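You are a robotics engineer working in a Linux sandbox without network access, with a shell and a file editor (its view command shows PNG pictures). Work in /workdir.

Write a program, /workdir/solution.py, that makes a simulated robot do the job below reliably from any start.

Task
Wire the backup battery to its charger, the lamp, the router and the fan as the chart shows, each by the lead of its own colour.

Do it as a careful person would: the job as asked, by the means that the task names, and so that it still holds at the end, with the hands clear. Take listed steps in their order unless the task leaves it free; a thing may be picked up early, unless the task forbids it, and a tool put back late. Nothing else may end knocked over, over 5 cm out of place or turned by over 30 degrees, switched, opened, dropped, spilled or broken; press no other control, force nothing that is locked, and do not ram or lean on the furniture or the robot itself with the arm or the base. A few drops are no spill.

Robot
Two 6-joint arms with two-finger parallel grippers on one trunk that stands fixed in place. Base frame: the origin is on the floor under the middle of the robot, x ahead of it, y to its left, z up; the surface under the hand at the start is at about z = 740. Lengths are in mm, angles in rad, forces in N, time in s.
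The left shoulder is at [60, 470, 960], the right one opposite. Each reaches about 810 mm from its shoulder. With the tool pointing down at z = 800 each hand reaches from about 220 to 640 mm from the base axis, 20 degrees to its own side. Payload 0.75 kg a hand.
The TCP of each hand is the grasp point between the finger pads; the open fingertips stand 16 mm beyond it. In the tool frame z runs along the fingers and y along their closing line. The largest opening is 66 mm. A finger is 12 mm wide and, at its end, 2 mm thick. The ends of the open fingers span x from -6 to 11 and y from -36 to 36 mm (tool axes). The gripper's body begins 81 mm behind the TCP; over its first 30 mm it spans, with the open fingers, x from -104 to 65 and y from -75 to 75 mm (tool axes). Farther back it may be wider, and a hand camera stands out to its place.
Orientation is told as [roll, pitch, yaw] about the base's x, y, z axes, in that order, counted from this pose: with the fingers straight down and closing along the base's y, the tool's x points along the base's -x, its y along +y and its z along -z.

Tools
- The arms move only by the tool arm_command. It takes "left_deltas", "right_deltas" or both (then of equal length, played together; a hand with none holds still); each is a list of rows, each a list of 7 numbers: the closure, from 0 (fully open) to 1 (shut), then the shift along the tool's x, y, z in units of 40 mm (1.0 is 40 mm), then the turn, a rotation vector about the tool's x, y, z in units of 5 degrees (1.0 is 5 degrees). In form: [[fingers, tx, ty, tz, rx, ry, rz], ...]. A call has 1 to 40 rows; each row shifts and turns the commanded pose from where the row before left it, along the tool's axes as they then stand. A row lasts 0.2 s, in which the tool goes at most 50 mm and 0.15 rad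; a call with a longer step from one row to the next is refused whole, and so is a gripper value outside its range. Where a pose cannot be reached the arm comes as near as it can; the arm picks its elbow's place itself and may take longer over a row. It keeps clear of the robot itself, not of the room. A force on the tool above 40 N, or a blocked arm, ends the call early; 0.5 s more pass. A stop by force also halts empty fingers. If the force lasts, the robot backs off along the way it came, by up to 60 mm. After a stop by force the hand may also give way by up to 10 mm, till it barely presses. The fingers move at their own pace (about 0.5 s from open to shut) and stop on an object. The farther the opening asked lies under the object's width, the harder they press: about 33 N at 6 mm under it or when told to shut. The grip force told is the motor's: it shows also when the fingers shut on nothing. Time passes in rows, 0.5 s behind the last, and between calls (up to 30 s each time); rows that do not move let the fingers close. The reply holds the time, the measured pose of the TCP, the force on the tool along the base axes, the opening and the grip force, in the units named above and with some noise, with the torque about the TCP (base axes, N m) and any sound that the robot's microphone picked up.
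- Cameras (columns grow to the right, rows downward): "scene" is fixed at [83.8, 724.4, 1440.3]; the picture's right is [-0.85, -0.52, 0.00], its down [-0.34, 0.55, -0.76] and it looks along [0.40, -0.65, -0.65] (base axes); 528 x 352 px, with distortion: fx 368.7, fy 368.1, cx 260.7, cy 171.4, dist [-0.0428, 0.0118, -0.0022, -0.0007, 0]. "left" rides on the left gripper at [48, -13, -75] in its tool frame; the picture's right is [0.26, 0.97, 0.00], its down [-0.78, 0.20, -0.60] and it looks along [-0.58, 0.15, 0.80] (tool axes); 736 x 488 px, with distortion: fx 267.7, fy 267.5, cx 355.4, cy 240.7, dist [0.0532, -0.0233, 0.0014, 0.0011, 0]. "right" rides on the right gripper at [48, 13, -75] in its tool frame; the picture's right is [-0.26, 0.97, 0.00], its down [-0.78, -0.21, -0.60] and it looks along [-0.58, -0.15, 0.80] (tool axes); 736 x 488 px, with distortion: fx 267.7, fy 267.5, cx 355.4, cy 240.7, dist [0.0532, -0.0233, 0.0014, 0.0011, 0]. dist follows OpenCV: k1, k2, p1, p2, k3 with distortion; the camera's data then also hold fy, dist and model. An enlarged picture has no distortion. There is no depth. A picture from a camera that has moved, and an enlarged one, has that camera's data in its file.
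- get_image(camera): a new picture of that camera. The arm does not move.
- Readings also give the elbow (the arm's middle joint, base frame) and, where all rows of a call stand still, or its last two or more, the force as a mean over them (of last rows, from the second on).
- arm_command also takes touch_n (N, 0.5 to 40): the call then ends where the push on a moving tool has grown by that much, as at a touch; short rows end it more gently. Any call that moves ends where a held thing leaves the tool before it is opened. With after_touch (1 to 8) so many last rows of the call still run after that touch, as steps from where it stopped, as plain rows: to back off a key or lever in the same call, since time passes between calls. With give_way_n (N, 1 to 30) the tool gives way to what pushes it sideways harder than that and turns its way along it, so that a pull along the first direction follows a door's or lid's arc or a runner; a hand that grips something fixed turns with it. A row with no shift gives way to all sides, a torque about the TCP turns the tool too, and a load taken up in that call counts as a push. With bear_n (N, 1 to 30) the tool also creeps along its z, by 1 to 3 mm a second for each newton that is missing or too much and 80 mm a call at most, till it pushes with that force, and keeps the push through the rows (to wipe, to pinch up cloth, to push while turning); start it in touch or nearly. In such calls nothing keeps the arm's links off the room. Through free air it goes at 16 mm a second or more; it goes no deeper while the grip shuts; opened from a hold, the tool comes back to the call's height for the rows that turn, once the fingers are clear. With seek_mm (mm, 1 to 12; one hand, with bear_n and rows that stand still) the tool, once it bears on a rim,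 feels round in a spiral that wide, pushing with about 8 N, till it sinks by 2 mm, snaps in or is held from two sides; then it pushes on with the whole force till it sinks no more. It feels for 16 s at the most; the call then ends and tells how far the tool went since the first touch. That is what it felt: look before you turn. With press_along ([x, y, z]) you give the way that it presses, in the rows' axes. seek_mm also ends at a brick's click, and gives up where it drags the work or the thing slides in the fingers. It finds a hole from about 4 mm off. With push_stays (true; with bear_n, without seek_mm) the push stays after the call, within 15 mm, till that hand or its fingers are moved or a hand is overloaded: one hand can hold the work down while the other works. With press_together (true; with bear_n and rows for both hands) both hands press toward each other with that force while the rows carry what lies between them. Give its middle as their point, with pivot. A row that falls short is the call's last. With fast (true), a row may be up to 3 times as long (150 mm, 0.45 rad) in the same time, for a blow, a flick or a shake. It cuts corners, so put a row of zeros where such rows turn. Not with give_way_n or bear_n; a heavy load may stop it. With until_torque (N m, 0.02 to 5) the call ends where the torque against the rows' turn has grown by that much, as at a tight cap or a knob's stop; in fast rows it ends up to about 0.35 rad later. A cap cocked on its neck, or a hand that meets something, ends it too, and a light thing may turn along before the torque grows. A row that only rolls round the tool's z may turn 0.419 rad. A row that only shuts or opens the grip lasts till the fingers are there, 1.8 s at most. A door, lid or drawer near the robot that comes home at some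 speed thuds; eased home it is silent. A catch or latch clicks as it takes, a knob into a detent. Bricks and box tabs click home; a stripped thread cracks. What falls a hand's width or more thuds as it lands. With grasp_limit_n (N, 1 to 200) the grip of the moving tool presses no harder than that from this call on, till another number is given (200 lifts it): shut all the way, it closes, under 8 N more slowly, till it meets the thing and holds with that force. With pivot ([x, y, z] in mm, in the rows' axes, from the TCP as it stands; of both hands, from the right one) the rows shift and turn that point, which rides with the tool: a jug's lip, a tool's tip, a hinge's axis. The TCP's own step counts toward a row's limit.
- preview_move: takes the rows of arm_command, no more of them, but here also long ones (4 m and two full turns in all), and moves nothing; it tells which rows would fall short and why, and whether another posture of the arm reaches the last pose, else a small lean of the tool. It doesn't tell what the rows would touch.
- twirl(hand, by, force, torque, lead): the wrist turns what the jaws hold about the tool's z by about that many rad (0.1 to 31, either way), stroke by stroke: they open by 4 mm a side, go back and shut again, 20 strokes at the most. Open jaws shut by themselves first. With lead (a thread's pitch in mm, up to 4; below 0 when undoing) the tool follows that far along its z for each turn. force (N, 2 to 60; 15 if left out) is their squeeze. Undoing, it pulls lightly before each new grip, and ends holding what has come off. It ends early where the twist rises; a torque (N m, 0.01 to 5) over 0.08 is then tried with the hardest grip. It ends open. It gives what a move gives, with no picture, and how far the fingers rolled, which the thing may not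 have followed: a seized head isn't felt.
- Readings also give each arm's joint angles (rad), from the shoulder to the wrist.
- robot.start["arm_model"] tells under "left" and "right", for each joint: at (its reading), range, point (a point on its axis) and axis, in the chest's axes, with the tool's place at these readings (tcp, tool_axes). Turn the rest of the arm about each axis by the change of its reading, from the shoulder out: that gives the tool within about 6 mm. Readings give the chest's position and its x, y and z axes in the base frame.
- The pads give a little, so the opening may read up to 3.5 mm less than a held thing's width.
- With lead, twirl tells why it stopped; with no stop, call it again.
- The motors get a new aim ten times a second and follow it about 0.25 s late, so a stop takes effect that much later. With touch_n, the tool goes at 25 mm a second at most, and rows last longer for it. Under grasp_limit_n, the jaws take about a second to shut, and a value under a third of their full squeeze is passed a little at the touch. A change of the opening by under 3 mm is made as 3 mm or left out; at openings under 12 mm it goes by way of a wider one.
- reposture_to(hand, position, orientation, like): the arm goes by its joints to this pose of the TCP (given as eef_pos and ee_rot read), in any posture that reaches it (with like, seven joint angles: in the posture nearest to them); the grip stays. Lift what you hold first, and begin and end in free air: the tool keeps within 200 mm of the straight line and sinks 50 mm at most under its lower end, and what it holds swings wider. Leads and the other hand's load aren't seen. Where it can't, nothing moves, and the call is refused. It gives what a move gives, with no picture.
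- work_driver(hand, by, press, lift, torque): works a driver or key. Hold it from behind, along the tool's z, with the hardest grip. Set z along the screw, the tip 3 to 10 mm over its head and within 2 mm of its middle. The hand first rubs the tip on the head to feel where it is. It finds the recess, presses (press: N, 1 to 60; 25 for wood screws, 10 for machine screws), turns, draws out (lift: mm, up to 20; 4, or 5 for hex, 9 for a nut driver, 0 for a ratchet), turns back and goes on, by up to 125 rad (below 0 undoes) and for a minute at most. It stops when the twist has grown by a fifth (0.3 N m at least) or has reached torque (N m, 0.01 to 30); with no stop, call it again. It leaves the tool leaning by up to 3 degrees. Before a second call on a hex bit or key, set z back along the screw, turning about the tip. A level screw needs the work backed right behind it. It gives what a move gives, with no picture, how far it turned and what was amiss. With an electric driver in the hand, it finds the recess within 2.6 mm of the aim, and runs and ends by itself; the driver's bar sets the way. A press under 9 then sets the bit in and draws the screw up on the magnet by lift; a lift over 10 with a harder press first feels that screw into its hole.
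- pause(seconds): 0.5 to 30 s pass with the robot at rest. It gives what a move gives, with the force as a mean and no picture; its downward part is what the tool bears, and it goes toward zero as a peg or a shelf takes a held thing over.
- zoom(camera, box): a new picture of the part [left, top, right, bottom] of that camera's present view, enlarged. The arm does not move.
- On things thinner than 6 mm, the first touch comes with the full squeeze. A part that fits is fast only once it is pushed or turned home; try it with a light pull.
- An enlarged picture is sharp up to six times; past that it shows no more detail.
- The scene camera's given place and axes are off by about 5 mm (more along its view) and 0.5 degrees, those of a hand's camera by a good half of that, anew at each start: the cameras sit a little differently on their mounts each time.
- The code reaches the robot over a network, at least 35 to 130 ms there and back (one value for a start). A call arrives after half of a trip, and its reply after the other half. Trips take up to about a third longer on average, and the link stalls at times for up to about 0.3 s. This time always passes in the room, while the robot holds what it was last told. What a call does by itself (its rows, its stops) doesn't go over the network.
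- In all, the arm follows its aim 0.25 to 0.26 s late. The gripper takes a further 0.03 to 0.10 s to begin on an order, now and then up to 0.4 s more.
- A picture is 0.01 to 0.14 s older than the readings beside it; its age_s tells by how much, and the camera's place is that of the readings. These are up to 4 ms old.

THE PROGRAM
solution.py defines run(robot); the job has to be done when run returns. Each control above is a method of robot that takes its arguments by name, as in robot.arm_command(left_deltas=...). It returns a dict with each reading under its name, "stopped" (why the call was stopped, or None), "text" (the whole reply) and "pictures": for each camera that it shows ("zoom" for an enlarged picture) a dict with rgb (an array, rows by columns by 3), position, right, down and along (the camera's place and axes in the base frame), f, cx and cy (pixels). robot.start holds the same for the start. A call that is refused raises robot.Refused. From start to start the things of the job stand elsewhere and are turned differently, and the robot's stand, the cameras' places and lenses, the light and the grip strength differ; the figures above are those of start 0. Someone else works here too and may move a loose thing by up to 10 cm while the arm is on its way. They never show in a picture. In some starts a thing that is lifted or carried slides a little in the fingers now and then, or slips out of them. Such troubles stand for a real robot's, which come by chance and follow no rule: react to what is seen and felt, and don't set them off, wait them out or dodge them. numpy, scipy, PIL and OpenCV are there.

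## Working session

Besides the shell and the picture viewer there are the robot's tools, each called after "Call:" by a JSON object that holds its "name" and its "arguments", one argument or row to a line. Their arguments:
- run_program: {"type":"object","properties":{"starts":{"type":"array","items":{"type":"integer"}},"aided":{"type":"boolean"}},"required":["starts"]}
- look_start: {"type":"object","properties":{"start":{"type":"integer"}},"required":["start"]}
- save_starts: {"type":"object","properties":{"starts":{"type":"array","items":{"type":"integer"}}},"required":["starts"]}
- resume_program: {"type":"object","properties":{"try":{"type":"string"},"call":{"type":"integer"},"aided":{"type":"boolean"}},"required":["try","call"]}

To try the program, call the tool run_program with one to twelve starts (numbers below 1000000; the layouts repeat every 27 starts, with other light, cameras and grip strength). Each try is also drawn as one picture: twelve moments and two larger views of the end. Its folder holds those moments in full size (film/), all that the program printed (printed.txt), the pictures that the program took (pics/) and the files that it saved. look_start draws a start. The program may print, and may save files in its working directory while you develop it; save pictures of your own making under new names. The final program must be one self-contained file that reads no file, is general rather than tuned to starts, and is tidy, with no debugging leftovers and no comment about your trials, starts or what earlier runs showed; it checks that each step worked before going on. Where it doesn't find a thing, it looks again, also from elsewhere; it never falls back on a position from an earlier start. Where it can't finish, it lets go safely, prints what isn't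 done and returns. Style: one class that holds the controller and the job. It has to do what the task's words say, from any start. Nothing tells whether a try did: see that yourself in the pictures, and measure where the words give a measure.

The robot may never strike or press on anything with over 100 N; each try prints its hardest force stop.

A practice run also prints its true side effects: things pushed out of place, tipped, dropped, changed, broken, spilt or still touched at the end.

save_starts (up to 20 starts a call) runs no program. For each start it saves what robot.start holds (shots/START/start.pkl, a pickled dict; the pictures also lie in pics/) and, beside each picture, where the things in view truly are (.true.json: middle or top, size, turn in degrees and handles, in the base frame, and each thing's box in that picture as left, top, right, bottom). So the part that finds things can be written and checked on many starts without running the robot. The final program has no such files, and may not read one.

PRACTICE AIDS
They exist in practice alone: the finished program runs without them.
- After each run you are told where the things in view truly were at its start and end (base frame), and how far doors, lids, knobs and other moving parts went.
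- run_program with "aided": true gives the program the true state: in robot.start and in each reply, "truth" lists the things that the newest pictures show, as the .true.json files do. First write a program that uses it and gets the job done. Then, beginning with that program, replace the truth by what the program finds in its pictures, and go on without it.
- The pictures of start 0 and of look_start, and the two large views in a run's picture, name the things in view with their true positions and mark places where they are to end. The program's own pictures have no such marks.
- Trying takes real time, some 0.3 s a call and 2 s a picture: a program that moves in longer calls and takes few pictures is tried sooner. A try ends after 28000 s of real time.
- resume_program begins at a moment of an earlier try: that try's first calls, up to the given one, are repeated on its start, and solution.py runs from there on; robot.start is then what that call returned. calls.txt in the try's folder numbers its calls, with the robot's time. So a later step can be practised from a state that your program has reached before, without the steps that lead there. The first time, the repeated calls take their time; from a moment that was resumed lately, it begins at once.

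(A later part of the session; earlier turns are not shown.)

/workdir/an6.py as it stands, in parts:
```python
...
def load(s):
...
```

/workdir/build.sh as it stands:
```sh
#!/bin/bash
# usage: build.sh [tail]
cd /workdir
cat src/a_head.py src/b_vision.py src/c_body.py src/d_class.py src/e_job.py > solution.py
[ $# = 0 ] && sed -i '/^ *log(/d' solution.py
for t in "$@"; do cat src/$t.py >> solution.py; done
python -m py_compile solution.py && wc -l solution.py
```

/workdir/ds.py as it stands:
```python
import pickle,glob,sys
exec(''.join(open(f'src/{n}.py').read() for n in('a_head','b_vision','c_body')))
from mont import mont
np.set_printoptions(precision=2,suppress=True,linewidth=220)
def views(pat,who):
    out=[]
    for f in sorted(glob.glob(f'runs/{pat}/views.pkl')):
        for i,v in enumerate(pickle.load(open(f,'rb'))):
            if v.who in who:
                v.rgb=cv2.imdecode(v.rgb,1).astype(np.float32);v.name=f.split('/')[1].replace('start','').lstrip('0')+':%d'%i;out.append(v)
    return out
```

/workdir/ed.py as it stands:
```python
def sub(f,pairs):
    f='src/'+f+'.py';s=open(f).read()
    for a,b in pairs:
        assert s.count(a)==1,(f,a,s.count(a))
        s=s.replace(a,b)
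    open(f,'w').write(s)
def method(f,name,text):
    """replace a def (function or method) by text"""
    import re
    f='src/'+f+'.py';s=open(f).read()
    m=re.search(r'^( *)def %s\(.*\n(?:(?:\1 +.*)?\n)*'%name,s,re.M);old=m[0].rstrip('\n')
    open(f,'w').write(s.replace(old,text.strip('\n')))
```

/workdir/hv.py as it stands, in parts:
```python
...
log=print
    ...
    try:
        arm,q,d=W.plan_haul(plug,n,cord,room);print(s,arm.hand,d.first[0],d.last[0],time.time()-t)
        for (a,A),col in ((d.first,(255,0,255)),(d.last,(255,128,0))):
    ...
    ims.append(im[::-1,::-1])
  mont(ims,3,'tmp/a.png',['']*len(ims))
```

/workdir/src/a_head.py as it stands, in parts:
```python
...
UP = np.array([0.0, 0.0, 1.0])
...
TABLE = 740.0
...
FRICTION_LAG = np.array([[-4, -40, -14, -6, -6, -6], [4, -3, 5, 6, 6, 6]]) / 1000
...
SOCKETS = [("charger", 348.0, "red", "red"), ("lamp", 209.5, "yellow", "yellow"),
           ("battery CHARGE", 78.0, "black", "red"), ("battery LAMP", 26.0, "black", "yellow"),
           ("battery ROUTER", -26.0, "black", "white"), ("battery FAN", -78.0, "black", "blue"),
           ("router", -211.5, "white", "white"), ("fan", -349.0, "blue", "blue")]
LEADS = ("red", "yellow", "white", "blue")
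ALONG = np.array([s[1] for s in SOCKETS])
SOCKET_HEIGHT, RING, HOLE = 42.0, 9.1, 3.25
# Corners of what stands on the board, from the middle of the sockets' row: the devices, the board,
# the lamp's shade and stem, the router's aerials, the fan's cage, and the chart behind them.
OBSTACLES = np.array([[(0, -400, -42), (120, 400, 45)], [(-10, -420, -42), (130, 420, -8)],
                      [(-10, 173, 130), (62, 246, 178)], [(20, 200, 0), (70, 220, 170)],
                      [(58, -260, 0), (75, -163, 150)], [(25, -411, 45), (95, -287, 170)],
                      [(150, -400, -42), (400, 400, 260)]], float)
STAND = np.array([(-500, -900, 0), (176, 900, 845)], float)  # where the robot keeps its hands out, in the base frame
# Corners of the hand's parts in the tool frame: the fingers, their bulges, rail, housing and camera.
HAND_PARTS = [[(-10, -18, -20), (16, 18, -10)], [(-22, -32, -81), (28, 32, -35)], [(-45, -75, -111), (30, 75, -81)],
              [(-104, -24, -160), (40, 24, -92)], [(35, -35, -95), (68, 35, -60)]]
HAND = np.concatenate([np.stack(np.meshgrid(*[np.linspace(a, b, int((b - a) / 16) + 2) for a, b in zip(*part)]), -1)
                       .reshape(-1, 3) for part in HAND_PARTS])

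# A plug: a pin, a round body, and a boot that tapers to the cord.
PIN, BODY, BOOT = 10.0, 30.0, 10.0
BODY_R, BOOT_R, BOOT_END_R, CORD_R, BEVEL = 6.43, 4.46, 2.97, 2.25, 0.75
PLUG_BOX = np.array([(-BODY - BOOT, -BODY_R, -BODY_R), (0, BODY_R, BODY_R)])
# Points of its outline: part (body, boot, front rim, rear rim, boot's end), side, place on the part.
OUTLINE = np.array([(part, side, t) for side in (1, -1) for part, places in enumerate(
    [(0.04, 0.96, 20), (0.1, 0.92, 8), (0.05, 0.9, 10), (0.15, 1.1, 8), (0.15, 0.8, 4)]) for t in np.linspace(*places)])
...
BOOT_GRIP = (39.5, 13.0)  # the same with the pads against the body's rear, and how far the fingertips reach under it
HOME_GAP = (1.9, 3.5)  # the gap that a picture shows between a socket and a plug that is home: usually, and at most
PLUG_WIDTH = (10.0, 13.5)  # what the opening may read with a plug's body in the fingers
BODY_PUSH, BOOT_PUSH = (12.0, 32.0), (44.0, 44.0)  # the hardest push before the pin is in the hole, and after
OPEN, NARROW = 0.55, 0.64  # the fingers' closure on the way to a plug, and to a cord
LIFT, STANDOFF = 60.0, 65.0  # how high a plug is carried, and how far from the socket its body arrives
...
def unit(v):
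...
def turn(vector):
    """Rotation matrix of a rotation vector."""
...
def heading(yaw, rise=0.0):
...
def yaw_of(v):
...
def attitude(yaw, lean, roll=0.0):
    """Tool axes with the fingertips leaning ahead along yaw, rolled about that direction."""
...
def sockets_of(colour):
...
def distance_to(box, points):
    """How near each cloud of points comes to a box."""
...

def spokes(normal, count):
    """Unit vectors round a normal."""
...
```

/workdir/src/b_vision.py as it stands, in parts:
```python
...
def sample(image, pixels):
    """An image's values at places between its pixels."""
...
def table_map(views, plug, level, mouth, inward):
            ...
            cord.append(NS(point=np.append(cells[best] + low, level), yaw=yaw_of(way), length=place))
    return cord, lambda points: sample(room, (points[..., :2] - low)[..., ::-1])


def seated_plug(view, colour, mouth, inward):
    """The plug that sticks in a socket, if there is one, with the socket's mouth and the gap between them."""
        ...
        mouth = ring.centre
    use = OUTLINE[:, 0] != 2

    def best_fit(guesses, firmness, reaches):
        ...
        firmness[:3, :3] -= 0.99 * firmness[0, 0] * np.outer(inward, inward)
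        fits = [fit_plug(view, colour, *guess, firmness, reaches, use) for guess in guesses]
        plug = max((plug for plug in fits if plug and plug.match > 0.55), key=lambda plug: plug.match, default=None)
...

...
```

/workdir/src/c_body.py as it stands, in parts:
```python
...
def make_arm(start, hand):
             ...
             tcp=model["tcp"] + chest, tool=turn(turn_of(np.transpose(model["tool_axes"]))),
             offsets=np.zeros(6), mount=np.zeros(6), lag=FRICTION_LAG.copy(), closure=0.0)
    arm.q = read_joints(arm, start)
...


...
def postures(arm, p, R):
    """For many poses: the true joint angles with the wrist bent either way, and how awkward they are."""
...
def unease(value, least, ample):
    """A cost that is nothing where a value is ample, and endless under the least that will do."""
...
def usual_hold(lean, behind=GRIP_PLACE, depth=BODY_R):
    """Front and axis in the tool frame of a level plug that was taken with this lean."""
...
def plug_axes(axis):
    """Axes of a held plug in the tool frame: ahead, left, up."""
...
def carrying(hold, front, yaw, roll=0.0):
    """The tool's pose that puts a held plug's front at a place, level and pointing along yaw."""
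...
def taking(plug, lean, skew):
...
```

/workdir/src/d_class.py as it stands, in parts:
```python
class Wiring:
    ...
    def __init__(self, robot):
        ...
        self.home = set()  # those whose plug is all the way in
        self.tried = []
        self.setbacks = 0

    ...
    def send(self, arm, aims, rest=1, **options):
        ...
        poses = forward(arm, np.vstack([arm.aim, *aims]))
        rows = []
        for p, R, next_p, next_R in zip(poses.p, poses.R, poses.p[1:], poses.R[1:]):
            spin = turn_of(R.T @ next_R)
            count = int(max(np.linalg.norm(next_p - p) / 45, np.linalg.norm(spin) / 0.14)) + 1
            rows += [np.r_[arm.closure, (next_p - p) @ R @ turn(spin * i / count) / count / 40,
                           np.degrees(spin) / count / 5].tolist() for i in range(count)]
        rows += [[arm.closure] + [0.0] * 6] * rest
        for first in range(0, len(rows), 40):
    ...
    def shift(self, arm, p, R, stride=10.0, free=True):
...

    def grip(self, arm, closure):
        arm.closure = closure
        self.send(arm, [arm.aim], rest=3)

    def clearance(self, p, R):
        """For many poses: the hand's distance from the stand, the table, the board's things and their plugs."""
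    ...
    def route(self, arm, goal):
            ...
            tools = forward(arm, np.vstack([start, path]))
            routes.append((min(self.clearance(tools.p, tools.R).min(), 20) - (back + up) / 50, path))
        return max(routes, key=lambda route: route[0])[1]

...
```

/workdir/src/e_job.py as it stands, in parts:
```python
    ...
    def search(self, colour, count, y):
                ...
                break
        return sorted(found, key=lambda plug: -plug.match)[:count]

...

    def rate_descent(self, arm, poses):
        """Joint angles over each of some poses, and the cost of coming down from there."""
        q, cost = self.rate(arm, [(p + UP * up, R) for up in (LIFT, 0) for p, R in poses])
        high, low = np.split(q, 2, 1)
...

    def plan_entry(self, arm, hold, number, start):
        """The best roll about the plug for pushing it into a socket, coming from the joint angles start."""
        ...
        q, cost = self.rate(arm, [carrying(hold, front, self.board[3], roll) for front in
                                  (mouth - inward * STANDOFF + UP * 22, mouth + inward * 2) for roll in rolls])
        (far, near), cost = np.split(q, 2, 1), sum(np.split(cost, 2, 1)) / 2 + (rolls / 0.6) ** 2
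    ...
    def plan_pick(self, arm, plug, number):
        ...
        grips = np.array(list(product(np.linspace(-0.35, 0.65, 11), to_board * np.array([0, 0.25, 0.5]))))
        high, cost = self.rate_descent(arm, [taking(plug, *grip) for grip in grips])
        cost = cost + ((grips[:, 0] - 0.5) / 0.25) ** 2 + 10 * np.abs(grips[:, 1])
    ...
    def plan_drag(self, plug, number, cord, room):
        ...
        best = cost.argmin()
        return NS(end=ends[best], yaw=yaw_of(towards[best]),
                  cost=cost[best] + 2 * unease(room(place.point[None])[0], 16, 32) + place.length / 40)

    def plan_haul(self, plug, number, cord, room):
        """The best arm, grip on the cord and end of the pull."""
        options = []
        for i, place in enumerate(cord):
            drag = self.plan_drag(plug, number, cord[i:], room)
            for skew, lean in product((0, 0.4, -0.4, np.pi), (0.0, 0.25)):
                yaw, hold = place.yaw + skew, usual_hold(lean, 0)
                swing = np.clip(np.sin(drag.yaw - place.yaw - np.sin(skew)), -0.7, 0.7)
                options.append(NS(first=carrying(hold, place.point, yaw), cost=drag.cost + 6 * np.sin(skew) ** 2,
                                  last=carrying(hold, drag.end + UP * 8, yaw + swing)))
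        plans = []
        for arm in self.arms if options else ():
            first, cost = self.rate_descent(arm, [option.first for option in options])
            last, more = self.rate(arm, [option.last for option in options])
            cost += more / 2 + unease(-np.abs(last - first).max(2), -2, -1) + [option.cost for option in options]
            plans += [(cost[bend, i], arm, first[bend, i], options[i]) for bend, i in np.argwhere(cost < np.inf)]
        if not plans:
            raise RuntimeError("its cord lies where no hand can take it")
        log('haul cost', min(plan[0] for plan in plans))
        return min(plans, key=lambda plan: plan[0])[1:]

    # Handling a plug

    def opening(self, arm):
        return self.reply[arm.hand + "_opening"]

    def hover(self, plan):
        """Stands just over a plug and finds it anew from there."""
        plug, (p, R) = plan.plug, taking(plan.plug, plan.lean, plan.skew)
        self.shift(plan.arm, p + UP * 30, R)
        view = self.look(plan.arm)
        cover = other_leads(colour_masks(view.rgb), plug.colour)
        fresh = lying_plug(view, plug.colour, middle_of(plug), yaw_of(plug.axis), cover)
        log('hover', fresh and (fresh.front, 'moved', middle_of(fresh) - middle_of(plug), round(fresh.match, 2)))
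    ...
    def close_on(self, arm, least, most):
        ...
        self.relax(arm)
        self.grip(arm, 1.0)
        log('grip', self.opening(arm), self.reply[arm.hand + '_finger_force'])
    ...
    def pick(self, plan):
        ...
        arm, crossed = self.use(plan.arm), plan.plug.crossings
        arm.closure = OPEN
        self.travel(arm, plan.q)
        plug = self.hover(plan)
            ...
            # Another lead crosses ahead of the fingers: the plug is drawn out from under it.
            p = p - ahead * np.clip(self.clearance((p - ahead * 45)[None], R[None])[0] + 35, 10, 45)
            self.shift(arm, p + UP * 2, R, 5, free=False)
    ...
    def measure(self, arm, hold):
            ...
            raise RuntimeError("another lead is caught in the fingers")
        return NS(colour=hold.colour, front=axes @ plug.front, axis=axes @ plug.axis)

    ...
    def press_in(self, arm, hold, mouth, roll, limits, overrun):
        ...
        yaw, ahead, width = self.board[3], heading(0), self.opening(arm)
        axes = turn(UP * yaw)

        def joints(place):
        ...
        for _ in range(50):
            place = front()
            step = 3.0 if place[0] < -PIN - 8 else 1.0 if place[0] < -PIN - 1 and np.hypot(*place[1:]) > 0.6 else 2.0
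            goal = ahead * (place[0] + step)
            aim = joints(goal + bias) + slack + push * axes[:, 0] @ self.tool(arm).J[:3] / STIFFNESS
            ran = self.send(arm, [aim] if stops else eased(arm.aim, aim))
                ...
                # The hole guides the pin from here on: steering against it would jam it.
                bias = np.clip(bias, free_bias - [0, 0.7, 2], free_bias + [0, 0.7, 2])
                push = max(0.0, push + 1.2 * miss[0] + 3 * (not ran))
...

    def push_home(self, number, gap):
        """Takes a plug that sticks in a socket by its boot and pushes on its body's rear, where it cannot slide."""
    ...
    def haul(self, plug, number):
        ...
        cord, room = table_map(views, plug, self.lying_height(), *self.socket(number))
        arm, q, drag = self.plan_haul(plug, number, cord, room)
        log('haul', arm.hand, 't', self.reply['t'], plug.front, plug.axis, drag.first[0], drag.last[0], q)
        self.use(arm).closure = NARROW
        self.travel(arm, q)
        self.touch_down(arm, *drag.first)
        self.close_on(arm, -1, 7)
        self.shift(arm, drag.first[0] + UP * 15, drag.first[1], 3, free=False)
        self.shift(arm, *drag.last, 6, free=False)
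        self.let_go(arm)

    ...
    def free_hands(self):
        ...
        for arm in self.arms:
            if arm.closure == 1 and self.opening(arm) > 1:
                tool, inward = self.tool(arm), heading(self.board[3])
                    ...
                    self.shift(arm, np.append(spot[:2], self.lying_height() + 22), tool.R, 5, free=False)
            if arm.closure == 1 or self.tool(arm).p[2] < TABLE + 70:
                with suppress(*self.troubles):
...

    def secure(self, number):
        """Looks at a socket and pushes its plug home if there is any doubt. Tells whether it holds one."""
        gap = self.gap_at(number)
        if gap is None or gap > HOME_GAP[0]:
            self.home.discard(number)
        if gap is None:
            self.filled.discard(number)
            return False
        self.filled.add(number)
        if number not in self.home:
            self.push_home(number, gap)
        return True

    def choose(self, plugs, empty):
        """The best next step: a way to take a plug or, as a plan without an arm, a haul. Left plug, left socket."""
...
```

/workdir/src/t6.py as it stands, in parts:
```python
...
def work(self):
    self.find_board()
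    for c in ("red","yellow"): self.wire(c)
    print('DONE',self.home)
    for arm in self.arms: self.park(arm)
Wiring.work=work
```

```bash
cd /workdir && python - <<'E'
from ed import *
sub('a_head',[
("""OBSTACLES = np.array([[(0, -400, -42), (120, 400, 45)], [(-10, -420, -42), (130, 420, -8)],""",
 """OBSTACLES = np.array([[(0, -400, -42), (120, 400, 45)], [(-5, -420, -45), (130, 420, -28)],"""),
("""# Corners of the hand's parts in the tool frame: the fingers, their bulges, rail, housing and camera.
HAND_PARTS = [[(-10, -18, -20), (16, 18, -10)], [(-22, -32, -81), (28, 32, -35)], [(-45, -75, -111), (30, 75, -81)],
              [(-104, -24, -160), (40, 24, -92)], [(35, -35, -95), (68, 35, -60)]]
HAND = np.concatenate([np.stack(np.meshgrid(*[np.linspace(a, b, int((b - a) / 16) + 2) for a, b in zip(*part)]), -1)
                       .reshape(-1, 3) for part in HAND_PARTS])
""","""HANGING = np.array([(-75, -6, -45), (0, 6, 6)], float)  # a plug in a socket, its cord's stiff start, and all below
# Corners of the hand's parts in the tool frame: a shut finger's tip, shank and bulge; rail, housing and camera.
FINGER_PARTS = [[(-6, 0, 4), (11, 3, 16)], [(-10, 0, -20), (16, 12, -10)], [(-22, 0, -81), (28, 26, -35)]]
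PALM_PARTS = [[(-45, -75, -111), (30, 75, -81)], [(-104, -24, -160), (40, 24, -92)], [(35, -35, -95), (68, 35, -60)]]
"""),
("PLUG_BOX = np.array([(-BODY - BOOT, -BODY_R, -BODY_R), (0, BODY_R, BODY_R)])\n",""),
("HOME_GAP = (1.9, 3.5)","HOME_GAP = (2.1, 3.5)"),
("BODY_PUSH, BOOT_PUSH = (12.0, 32.0), (44.0, 44.0)","BODY_PUSH, BOOT_PUSH = (12.0, 32.0), (16.0, 44.0)"),
("OPEN, NARROW = 0.55, 0.64  # the fingers' closure on the way to a plug, and to a cord",
 "WIDEST, OPEN, NARROW, SHUT = 66.0, 30.0, 24.0, 0.0  # openings: OPEN on the way to a plug, NARROW to a cord"),
("""def spokes(normal""",'''def filling(boxes):
    """Points that fill some boxes."""
    return np.concatenate([list(product(*[np.linspace(a, b, int((b - a) / 16) + 2) for a, b in zip(*box)]))
                           for box in boxes])


def spokes(normal'''),
])
sub('b_vision',[("def seated_plug(view, colour, mouth, inward):","def seated_plug(view, colour, mouth, inward, shaded=False):"),
("    use = OUTLINE[:, 0] != 2\n","    use, cover = OUTLINE[:, 0] != 2, None if shaded else np.zeros(view.rgb.shape[:2], np.uint8)\n"),("firmness, reaches, use) for guess","firmness, reaches, use, cover) for guess")])
sub('c_body',[("lag=FRICTION_LAG.copy(), closure=0.0)","midline=0.0, lag=FRICTION_LAG.copy(), jaws=WIDEST)")])
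sub('d_class',[("        rows = []\n","        closure, rows = 1 - arm.jaws / WIDEST, []\n"),("np.r_[arm.closure, ","np.r_[closure, "),("[[arm.closure] +","[[closure] +"),
("""    def grip(self, arm, closure):
        arm.closure = closure
""","""    def grip(self, arm, jaws):
        arm.jaws = jaws
"""),
("""            routes.append((min(self.clearance(tools.p, tools.R).min(), 20) - (back + up) / 50, path))
""","""            room = self.clearance(tools.p, tools.R, max(arm.jaws, 2 * BODY_R))
            routes.append((min(room.min(), 20) + np.minimum(room, 20).mean() - (back + up) / 50, path))
"""),
("        self.tried = []\n","        self.tried = []  # the plans carried out so far\n        self.hauled = []  # the places at which cords were taken\n")])
method('d_class','clearance','''
    def clearance(self, p, R, jaws):
        """For many poses: the hand's distance from the stand, the table, the board's things and their plugs.

        The fingertips may come four times as near as the rest, and down to the table.
        """
        def placed_parts(finger_parts, other_parts):
            finger = filling(finger_parts) + [0, jaws / 2, 0]
            return p[:, None] + np.vstack([finger, finger * [1, -1, 1], *other_parts]) @ R.swapaxes(1, 2)

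        def from_board(points):
            points = (points - self.board[:3]) @ turn(UP * self.board[3])
            boxes = [*OBSTACLES, *(HANGING + [0, ALONG[k], 0] for k in self.filled)]
            return np.min([distance_to(box, points) for box in boxes], axis=0)

        tips, hand = placed_parts(FINGER_PARTS[:1], []), placed_parts(FINGER_PARTS[1:], [filling(PALM_PARTS)])
        room = np.minimum(distance_to(STAND, hand), hand[..., 2].min(1) - TABLE - BODY_R)
        return room if self.board is None else np.min([room, from_board(hand), 4 * from_board(tips)], axis=0)
''')
method('e_job','rate','''
    def rate(self, arm, poses, jaws=2 * BODY_R):
        """Joint angles and cost of each of some poses, for either bend of the wrist."""
        p, R = map(np.array, zip(*poses))
        q, cost = postures(arm, p, R)
        return q, cost + unease(self.clearance(p, R, jaws), 2, 16)
''')
method('e_job','plan_haul','''
    def plan_haul(self, plug, number, cord, room):
        """The best arm and stroke for pulling a cord: pinched or, where room is short, raked with shut fingers."""
        pinches, rakes = [], []
        for i, place in enumerate(cord):
            drag = self.plan_drag(plug, number, cord[i:], room)
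            for skew, lean in product((0, 0.4, -0.4, np.pi), (0.0, 0.25)):
                yaw, hold = place.yaw + skew, usual_hold(lean, 0)
                swing = np.clip(np.sin(drag.yaw - place.yaw - np.sin(skew)), -0.7, 0.7)
                pinches.append(NS(first=carrying(hold, place.point, yaw),
                                  last=carrying(hold, drag.end + UP * 8, yaw + swing),
                                  cost=drag.cost + 6 * np.sin(skew) ** 2 + 2 * unease(room(place.point), 16, 32)))
            across = heading(place.yaw + np.pi / 2)
            bite = across @ unit(place.point - drag.end)
            behind = place.point + across * np.sign(bite) * 13
            for skew, lean in product((0, 0.4, -0.4), (0.25, 0.5)):
                yaw, hold = self.board[3] + skew, usual_hold(lean, 0)
                rakes.append(NS(first=carrying(hold, behind, yaw), last=carrying(hold, drag.end - UP, yaw),
                                cost=drag.cost + 10 + unease(abs(bite), 0.5, 0.9) + 2 * unease(room(behind), 8, 20)))
        plans = []
        for arm, (jaws, strokes) in product(self.arms, ((NARROW, pinches), (SHUT, rakes))):
            strokes = [stroke for stroke in strokes if stroke.cost < np.inf]
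            if strokes:
                first, cost = self.rate_descent(arm, [stroke.first for stroke in strokes], jaws)
                last, more = self.rate(arm, [stroke.last for stroke in strokes], OPEN)
                cost += more / 2 + unease(-np.abs(last - first).max(2), -2, -1)
                cost += [s.cost + 6 * sum(np.linalg.norm(s.first[0] - p) < 12 for p in self.hauled) for s in strokes]
                plans += [NS(arm=arm, jaws=jaws, q=first[bend, i], first=strokes[i].first, last=strokes[i].last,
                             cost=cost[bend, i]) for bend, i in np.argwhere(cost < np.inf)]
        if not plans:
            raise RuntimeError("its cord lies where no hand can take it")
        return min(plans, key=lambda plan: plan.cost)
''')
method('e_job','push_home','''
    def push_home(self, number, plug):
        """Takes a plug that sticks in a socket by its boot, straightens it and pushes on its body's rear."""
        (mouth, inward), yaw, doubtful = self.socket(number), self.board[3], plug.gap < HOME_GAP[1]
        entry = min((self.plan_entry(arm, usual_hold(lean, *BOOT_GRIP), number, arm.q + arm.offsets, OPEN)
                     for arm in self.arms for lean in (0.2, 0.35, 0.5)), key=lambda entry: entry.cost)
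        if entry.cost == np.inf:
            raise RuntimeError("the socket cannot be reached")
        arm, hold = self.use(entry.arm), entry.hold
        arm.jaws, hold.front[1] = OPEN, arm.midline
        self.travel(arm, entry.q)

        def level_front():
            """Where the plug's front would be if it were turned level about its boot."""
            return plug.front + (inward - plug.axis) * (BODY + BOOT / 2)

        for above in (30, 14, 0, 0):
            p, R = carrying(hold, level_front() - inward * 3, yaw, entry.roll)
            self.shift(arm, p + R @ plug_axes(hold.axis)[:, 2] * above, R, 4)
            plug = seated_plug(self.look(arm, mouth - inward * 30, 3), plug.colour, mouth, inward, True) or plug
            log('boot', arm.hand, entry.roll, self.tool(arm).p - p, 'gap %.1f' % plug.gap, level_front() - plug.mouth, round(plug.match, 2))
        self.close_on(arm, 0.5, PLUG_WIDTH[1])
        tool = self.tool(arm)
        hold.front[::2] = ((level_front() - tool.p) @ tool.R)[::2]
        self.shift(arm, *carrying(hold, plug.mouth - inward * plug.gap, yaw, entry.roll), 2, free=False)
        outcome = self.press_in(arm, hold, plug.mouth, entry.roll, BOOT_PUSH, 10)
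        log('>> pushed', number, outcome)
        self.let_go(arm)
        if not (outcome.home or outcome.firm and doubtful):
            raise RuntimeError("the plug does not go home")
        self.home.add(number)
''')
method('e_job','gap_at','''
    def plug_at(self, number):
        """The plug in a socket, if it holds one, seen from either side if in doubt."""
        mouth, inward = self.socket(number)
        arm, plugs = self.use(self.arms[int(mouth[1] < 0)]), []
        for aside in (0, 40, -40):
            if self.go(arm, mouth - inward * 75 + [0, aside, 135], attitude(self.board[3], 0.35)):
                plug = seated_plug(self.look(arm, mouth - inward * 20, 2.0), SOCKETS[number][3], mouth, inward)
                plugs += [plug] if plug else []
                log('seen', number, plug and (round(float(plug.match), 2), round(float(plug.gap), 1)))
            if plugs and all(plug.gap < HOME_GAP[0] for plug in plugs):
                break
        return sorted(plugs, key=lambda plug: plug.gap)[len(plugs) // 2] if plugs else None
''')
method('e_job','secure','''
    def secure(self, number):
        """Looks at a socket and pushes its plug home if there is any doubt. Tells whether it holds one."""
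        plug = self.plug_at(number)
        if plug is None or plug.gap > HOME_GAP[0]:
            self.home.discard(number)
        if plug is None:
            self.filled.discard(number)
            return False
        self.filled.add(number)
        if number not in self.home:
            self.push_home(number, plug)
        return True
''')
method('e_job','wire','''
    def advance(self, plugs, empty):
        """Takes the best next step that brings one of some loose plugs to one of its empty sockets."""
        plan = self.choose(plugs, empty)
        self.tried.append(plan)
        if plan.arm:
            log('==', plan.number, plan.plug.colour, plan.arm.hand, 't', self.reply['t'], plan.plug.front, plan.plug.axis, round(plan.lean, 2), round(plan.cost, 1), plan.q)
            self.seat(plan.arm, self.pick(plan), plan.number)
        else:
            self.haul(plan.plug, plan.number)

    def make_way(self, colour):
        """Plugs in one end of a lead early if it lies so near the battery that a crossing cord would wall it in."""
        number = min(sockets_of(colour), key=lambda k: abs(ALONG[k]))
        for plug in self.search(colour, 1, self.socket(number)[0][1] + 60 * np.sign(ALONG[number])):
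            ahead, along, _ = (plug.front - self.board[:3]) @ turn(UP * self.board[3])
            if ahead > -65 and abs(along) < 130:
                return self.advance([plug], [number])

    def wire(self, colour):
        """Plugs in whichever ends of a lead are loose."""
        for _ in range(8):
            empty = [k for k in sockets_of(colour) if k not in self.filled]
            if not empty:
                return
            with self.attempt(f"The {colour} lead"):
                plugs = self.search(colour, len(empty), np.mean([self.socket(k)[0][1] for k in empty]))
                if len(plugs) < len(empty) and any(map(self.secure, empty)):
                    continue
                if not plugs:
                    self.setbacks += 1
                    return print(f"The {colour} lead: no loose plug is to be seen.")
                self.advance(plugs[:len(empty)], empty)
''')
sub('e_job',[
("key=lambda plug: -plug.match)[:count]","key=lambda plug: -plug.match)"),
("def rate_descent(self, arm, poses):","def rate_descent(self, arm, poses, jaws):"),
("for up in (LIFT, 0) for p, R in poses])","for up in (LIFT, 0) for p, R in poses], jaws)"),
("def plan_entry(self, arm, hold, number, start):","def plan_entry(self, arm, hold, number, start, jaws=2 * BODY_R):"),
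("mouth + inward * 2) for roll in rolls])","mouth + inward * 2) for roll in rolls], jaws)"),
("[taking(plug, *grip) for grip in grips])","[taking(plug, *grip) for grip in grips], OPEN)"),
("""        return NS(end=ends[best], yaw=yaw_of(towards[best]),
                  cost=cost[best] + 2 * unease(room(place.point[None])[0], 16, 32) + place.length / 40)
""","""        return NS(end=ends[best], yaw=yaw_of(towards[best]), cost=cost[best] + place.length / 40)
"""),
("        arm.closure = OPEN\n        self.travel(arm, plan.q)","        arm.jaws = OPEN\n        self.travel(arm, plan.q)"),
("self.clearance((p - ahead * 45)[None], R[None])[0]","self.clearance((p - ahead * 45)[None], R[None], 2 * BODY_R)[0]"),
("        return NS(colour=hold.colour, front=axes @ plug.front","        arm.midline = axes[1] @ plug.front\n        return NS(colour=hold.colour, front=axes @ plug.front"),
("        axes = turn(UP * yaw)\n","        axes = turn(UP * yaw) @ turn(ahead * roll)\n"),
("""            place = front()
            step = 3.0 if place[0] < -PIN - 8 else 1.0 if place[0] < -PIN - 1 and np.hypot(*place[1:]) > 0.6 else 2.0
            goal = ahead * (place[0] + step)
""","""            # A hand that sinks under the push would cock the plug, so it aims a little high.
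            rise = UP * (0.3 + 0.04 * min(push, 25))
            place = front() - rise
            step = 3.0 if place[0] < -PIN - 8 else 1.0 if place[0] < -PIN - 1 and np.hypot(*place[1:]) > 0.6 else 2.0
            goal = ahead * (place[0] + step) + rise
"""),
("free_bias + [0, 0.7, 2])","free_bias + [0, 0.7, 4])"),
("""        arm, q, drag = self.plan_haul(plug, number, cord, room)
        log('haul', arm.hand, 't', self.reply['t'], plug.front, plug.axis, drag.first[0], drag.last[0], q)
        self.use(arm).closure = NARROW
        self.travel(arm, q)
        self.touch_down(arm, *drag.first)
        self.close_on(arm, -1, 7)
        self.shift(arm, drag.first[0] + UP * 15, drag.first[1], 3, free=False)
        self.shift(arm, *drag.last, 6, free=False)
""","""        plan = self.plan_haul(plug, number, cord, room)
        arm, (p, R) = self.use(plan.arm), plan.first
        log('haul', arm.hand, 't', self.reply['t'], plug.front, plug.axis, p, plan.last[0], plan.jaws, round(plan.cost, 1))
        self.hauled.append(p)
        arm.jaws = plan.jaws
        self.travel(arm, plan.q)
        self.touch_down(arm, p, R)
        if plan.jaws != SHUT:
            self.close_on(arm, -1, 7)
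            self.shift(arm, p + UP * 15, R, 3, free=False)
        self.shift(arm, *plan.last, 6, free=False)
"""),
("self.grip(arm, 1.0)","self.grip(arm, SHUT)"),
("if arm.closure == 1 and","if arm.jaws == SHUT and"),("if arm.closure == 1 or","if arm.jaws == SHUT or"),
("""                self.find_board()
                for colour in LEADS:
""","""                self.find_board()
                for colour in () if self.filled else CROSSED:
                    with self.attempt(f"The {colour} lead"):
                        self.make_way(colour)
                for colour in LEADS:
"""),
])
sub('a_head',[('LEADS = ("red", "yellow", "white", "blue")\n','LEADS = ("red", "yellow", "white", "blue")\nCROSSED = ("yellow", "blue")  # the leads whose way to the battery an earlier lead crosses\n')])
sub('b_vision',[("sample(room, (points[..., :2] - low)[..., ::-1])","sample(room, (points[..., None, :2] - low)[..., ::-1])[..., 0]")])
E
grep -n closure src/[a-e]_*.py; ./build.sh dev
sed -i 's/arm,q,d=W.plan_haul(plug,n,cord,room);print(s,arm.hand,/d=W.plan_haul(plug,n,cord,room);print(s,d.arm.hand,d.jaws,round(d.cost,1),/; s/h=33.*/h=d.jaws\/2/' hv.py
python - <<'E'
import glob,re
for r,s in ((26,14),(28,41),(28,74),(28,47),(28,50),(26,30),(27,34),(27,40),(27,45),(23,13),(24,14),(28,48)):
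    F=sorted(glob.glob('runs/%03d_start%d/ov/*haul*'%(r,s)));print(r,s,[int(f.split('/')[-1][:3]) for f in F][:24])
E
```

```text
src/d_class.py:35:        closure, rows = 1 - arm.jaws / WIDEST, []
src/d_class.py:39:            rows += [np.r_[closure, (next_p - p) @ R @ turn(spin * i / count) / count / 40,
src/d_class.py:41:        rows += [[closure] + [0.0] * 6] * rest
1444 solution.py
26 14 [53, 54, 55]
28 41 [53, 54, 55]
28 74 [57, 58, 59]
28 47 [55, 56, 57]
28 50 [72, 73, 74]
26 30 [54, 55, 56]
27 34 [34, 35, 36]
27 40 [22, 23, 24]
27 45 [60, 61, 62]
23 13 [28, 41]
24 14 [53, 54, 55, 57, 58, 59, 61, 62, 63, 65, 66, 67, 69, 70, 71, 73, 74, 75, 77, 78, 79, 88, 89, 90]
28 48 [60, 61, 62, 64, 65, 66, 68, 69, 70, 72, 73, 74, 76, 77, 78, 80, 81, 82, 84, 85, 86, 106, 107, 108]
```

```bash
cd /workdir && sed -i "s/mont(ims,3,/mont([cv2.resize(i,(380,380),interpolation=cv2.INTER_AREA) for i in ims],4,/" hv.py && python hv.py '[(28,75,(55,56,57),"blue",5),(28,48,(60,61,62),"blue",5),(26,14,(53,54,55),"blue",7),(28,41,(53,54,55),"blue",7),(28,74,(57,58,59),"blue",5),(28,47,(55,56,57),"blue",5),(28,50,(71,72,73,74),"blue",5),(26,30,(53,54,55,56),"blue",5),(27,34,(33,34,35,36),"yellow",3),(27,40,(21,22,23,24),"red",2),(27,45,(59,60,61,62),"blue",5),(24,14,(53,54,55),"blue",7)]'
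```

```text
28 75 plug [  -9.05 -109.4   -35.25] -63 pick [inf, inf]Traceback (most recent call last):
  File "/workdir/hv.py", line 23, in <module>
    im=(im*(0.7+np.minimum(room(g),30)[...,None]/50)).clip(0,255).astype(np.uint8)
                           ~~~~^^^
  File "<string>", line 477, in <lambda>
  File "<string>", line 151, in sample
cv2.error: OpenCV(4.12.0) /io/opencv/modules/imgproc/src/imgwarp.cpp:1713: error: (-215:Assertion failed) dst.cols < SHRT_MAX && dst.rows < SHRT_MAX && src.cols < SHRT_MAX && src.rows < SHRT_MAX in function 'remap'
```

View /workdir/tmp/a.png

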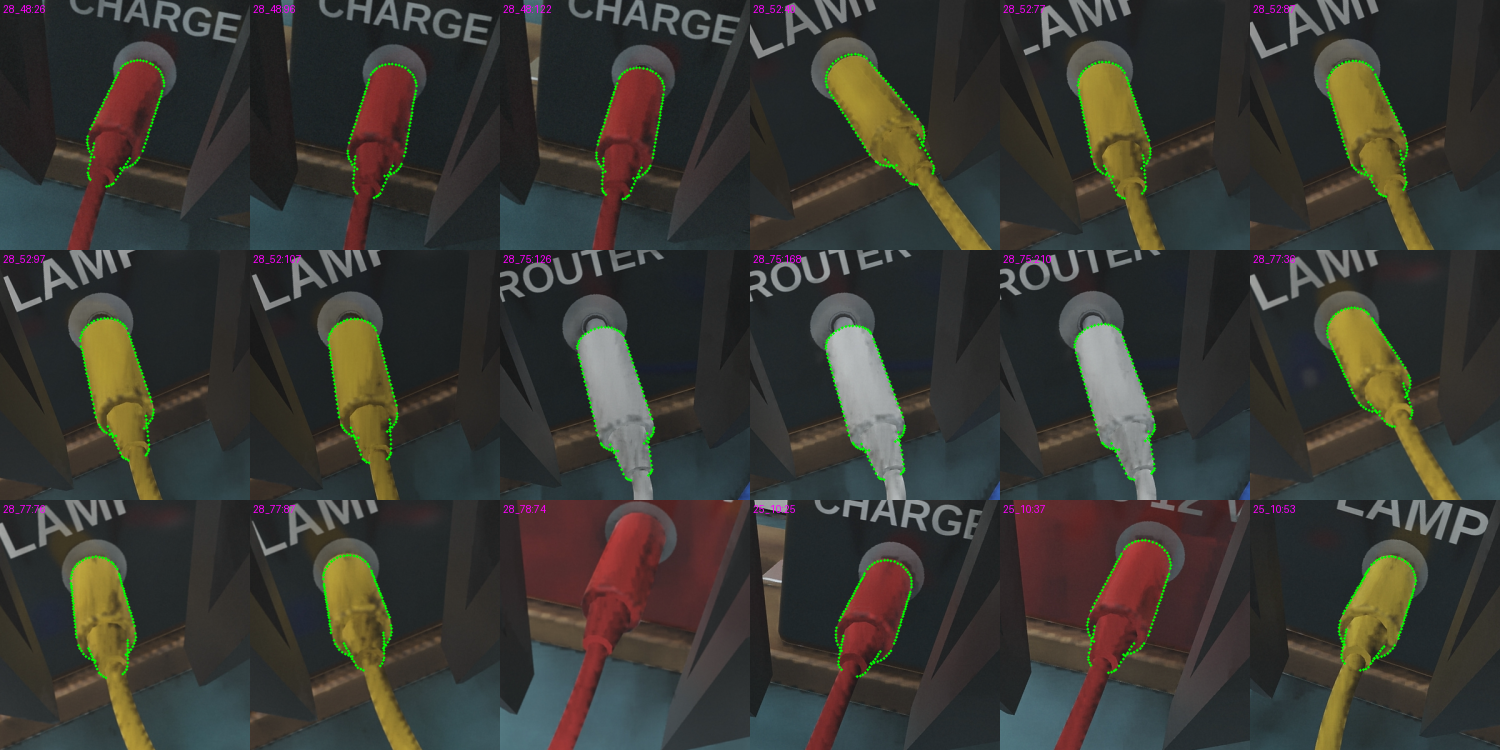

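```bash
cd /workdir && sed -i "s/np.minimum(room(g),30)/np.minimum([room(x) for x in g],30)/" hv.py && echo '[(28,75,(55,56,57),"blue",5),(28,48,(60,61,62),"blue",5),(26,14,(53,54,55),"blue",7),(28,41,(53,54,55),"blue",7),(28,74,(57,58,59),"blue",5),(28,47,(55,56,57),"blue",5),(28,50,(71,72,73,74),"blue",5),(26,30,(53,54,55,56),"blue",5),(27,34,(33,34,35,36),"yellow",3),(27,40,(21,22,23,24),"red",2),(27,45,(59,60,61,62),"blue",5),(24,14,(53,54,55),"blue",7)]' > tmp/cases && python hv.py "$(cat tmp/cases)"
```

```text
28 75 plug [  -9.05 -109.4   -35.25] -63 pick [inf, inf]
75 right 0.0 15.6 [466.23 -70.79 758.65] [ 389.59 -139.2   757.65] 0.46533679962158203
28 48 plug [  -9.41 -108.34  -34.92] -60 pick [inf, inf]
48 right 24.0 11.1 [447.49 -70.45 755.46] [ 397.93 -117.47  763.46] 0.4451568126678467
26 14 plug [ -16.67 -297.01  -34.73] -93 pick [inf, inf]
14 right 24.0 13.7 [ 393.49 -209.84  756.04] [ 333.43 -119.02  764.04] 0.5693652629852295
28 41 plug [ -10.07 -335.93  -35.82] -63 pick [inf, inf]
41 right 24.0 5.1 [ 473.81 -278.61  758.32] [ 382.94 -341.11  766.32] 0.8560259342193604
28 74 plug [-14.22 -63.72 -35.97] -43 pick [inf, inf]
74 left 24.0 5.7 [423.57 111.01 758.38] [376.4   11.5  766.38] 1.0531070232391357
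28 47 plug [-15.51 -63.45 -35.54] -42 pick [inf, inf]
47 left 24.0 5.6 [421.57 110.01 758.36] [374.28  10.56 766.36] 1.0442001819610596
28 50 plug [-51.96  46.72 -37.23] 29 pick [inf, inf]
50 right 24.0 6.1 [410.59 -54.13 758.93] [322.07 -70.38 766.93] 1.0655322074890137
26 30 plug [-110.22  -72.81  -35.93] 6 pick [np.float64(8.4), np.float64(0.1)]
30 right 24.0 5.0 [334.5  -85.91 756.56] [286.77 -71.4  764.56] 0.6720709800720215
27 34 plug [-92.8   90.24 -34.72] 19 pick [np.float64(5.4), np.float64(0.5)]
34 left 24.0 7.0 [331.66  -9.73 757.54] [307.42  33.9  765.54] 0.5720477104187012
27 40 plug [-109.53   98.95  -35.24] -3 pick [np.float64(0.5), np.float64(9.3)]
40 left 24.0 8.2 [352.46  77.42 755.67] [273.75  33.97 763.67] 0.6481685638427734
27 45 plug [ -83.72 -118.36  -35.87] -11 pick [inf, np.float64(0.4)]
45 right 24.0 4.9 [368.58 -89.89 758.88] [298.71 -85.57 766.88] 0.8820028305053711
24 14 plug [ -35.56 -275.2   -35.5 ] -114 pick [inf, inf]
14 right 24.0 14.4 [ 392.5  -208.04  755.82] [ 332.28 -117.19  763.82] 0.4545469284057617
```

View /workdir/tmp/a.png

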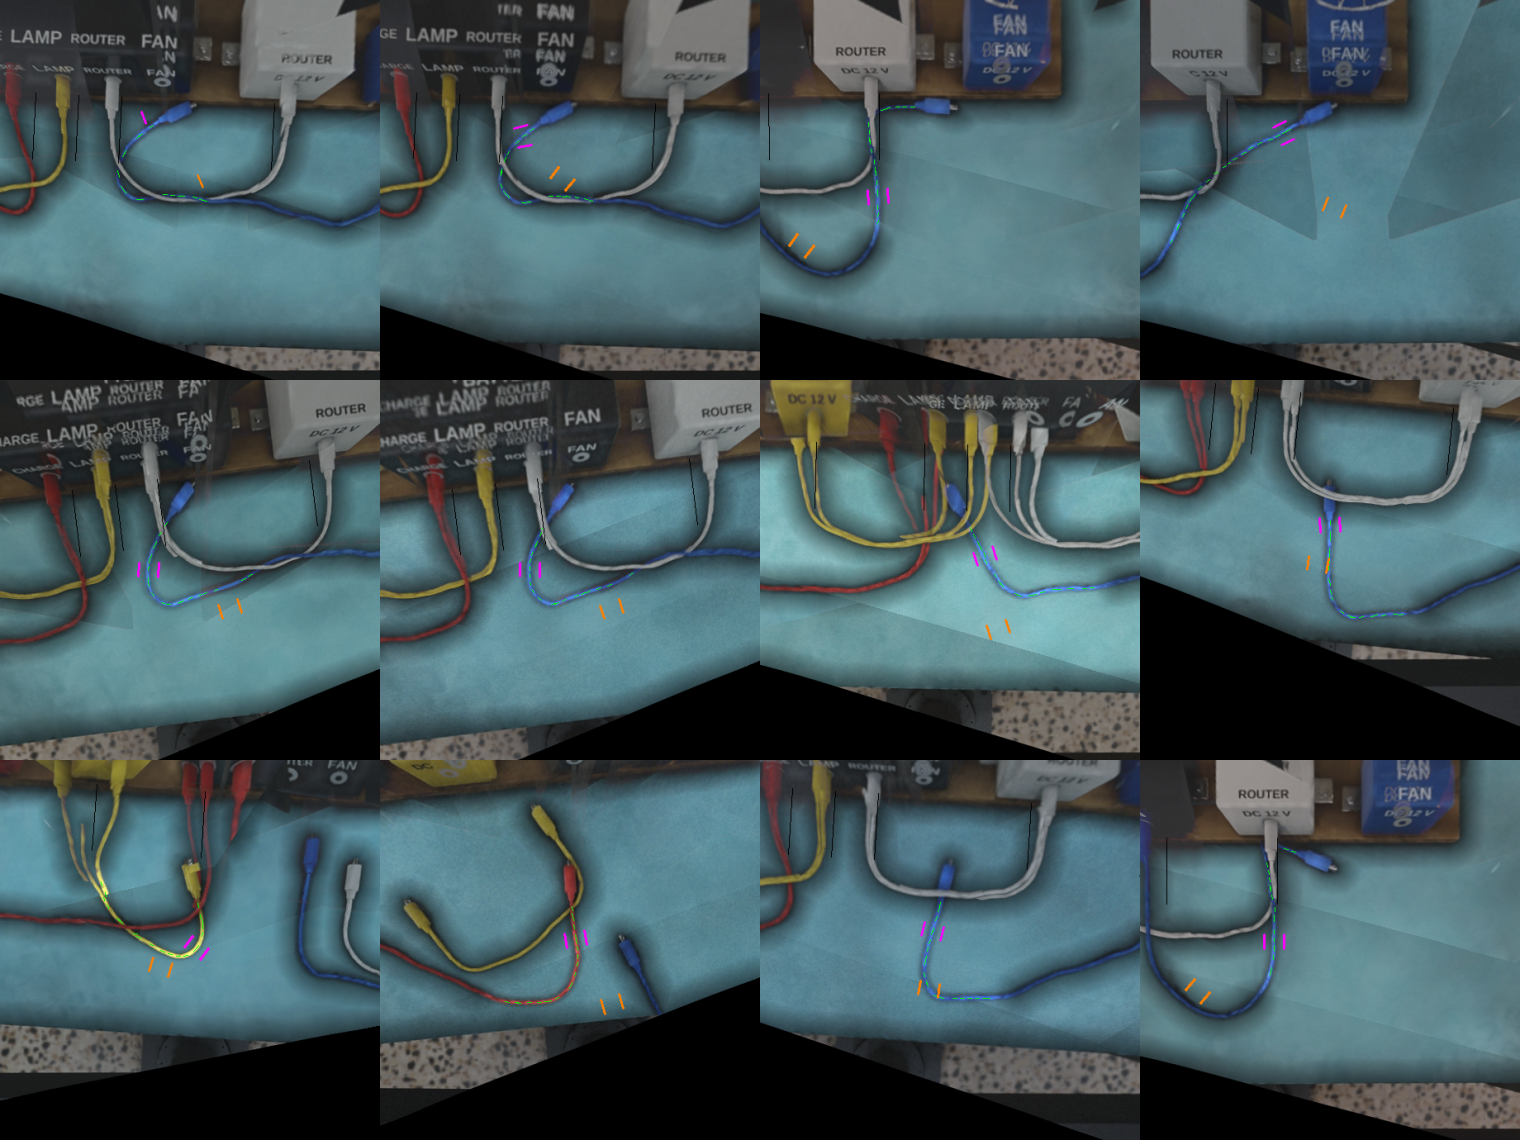

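```bash
cd /workdir && cat > pk.py <<'E'
# re-plan logged picks with the present planner
from hv import *
import re
from multiprocessing import Pool
def one(f):
    s=int(re.search(r'start(\d+)',f)[1]);L=open(f).read().split('\n');out=[]
    W=Wiring(NS(start=pickle.load(open('shots/%d/start.pkl'%(s%27),'rb')),Refused=KeyError))
    S=pickle.load(open(f[:-7]+'views.pkl','rb'))[-1].sockets;W.board=np.r_[(S[3][0]+S[4][0])/2,yaw_of(S[0][1])];seq=[]
    for l in L:
        m=re.match(r'== (\d) (\w+) (\w).*?\[(.*?)\] \[(.*?)\] (\S+) (\S+)',l)
        if m:
            k=int(m[1]);W.filled=set(seq)-{k};seq.append(k);plug=NS(front=np.array(m[4].split(),float),axis=unit(np.array(m[5].split(),float)));t=time.time()
            b=min([p for a in W.arms for p in W.plan_pick(a,plug,k)],key=lambda p:p.cost,default=None)
            out.append((f[6:-8],k,(plug.front-W.board[:3])@turn(UP*W.board[3]),round(np.degrees(yaw_of(plug.axis)-W.board[3])),m[3],float(m[6]),float(m[7]),b and b.arm.hand[0],b and round(b.lean,2),round(b.cost,1) if b else np.inf,round(time.time()-t,1)))
    return out
O=sum(Pool(3).map(one,[f[:-9]+'log.txt' for f in sorted(glob.glob('runs/%s_*/views.pkl'%sys.argv[1]))]),[])
print(len(O),np.percentile([o[-2] for o in O],[50,90,97]),np.percentile([o[-1] for o in O],[50,100]))
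for o in O:
    if o[-2]>5: print(*o)
E
python pk.py '02[678]'
```

```text
287 [ 0.9   3.3  21.33] [1.5 5.6]
26_start14 7 [ -66.81 -242.3   -34.35] -63 r 0.65 4.9 None None inf 0.2
26_start26 3 [-46.27 137.02 -36.24] 50 l 0.55 3.8 None None inf 0.1
26_start27 1 [-62.26 311.2  -35.63] -20 l 0.65 8.7 l 0.65 7.4 0.4
26_start33 4 [-47.22  -6.99 -35.1 ] -7 l 0.55 5.5 l 0.65 7.7 0.3
26_start43 3 [-233.45    5.46  -37.24] -75 r -0.15 24.0 l -0.05 21.5 1.6
27_start35 1 [-59.97 313.66 -36.33] -27 l 0.65 9.4 l 0.65 8.5 0.3
27_start38 3 [-37.45 154.73 -37.26] 60 l 0.55 4.5 None None inf 0.2
27_start39 3 [-235.86   39.09  -37.45] -68 l -0.05 21.7 l -0.05 21.2 1.0
27_start40 3 [-37.66 131.46 -35.39] 47 l 0.55 7.2 None None inf 0.1
27_start45 1 [-35.85 302.64 -36.31] -34 l 0.65 7.8 None None inf 0.2
28_start52 1 [-36.82 342.27 -34.89] -4 l 0.55 6.6 l 0.45 5.1 0.8
28_start53 3 [-46.09 136.83 -35.59] 51 l 0.55 5.0 None None inf 0.1
28_start67 3 [-37.44 131.29 -35.26] 47 l 0.55 6.8 None None inf 0.2
28_start74 5 [-46.86 -56.92 -36.35] -13 l 0.55 5.7 None None inf 0.3
```

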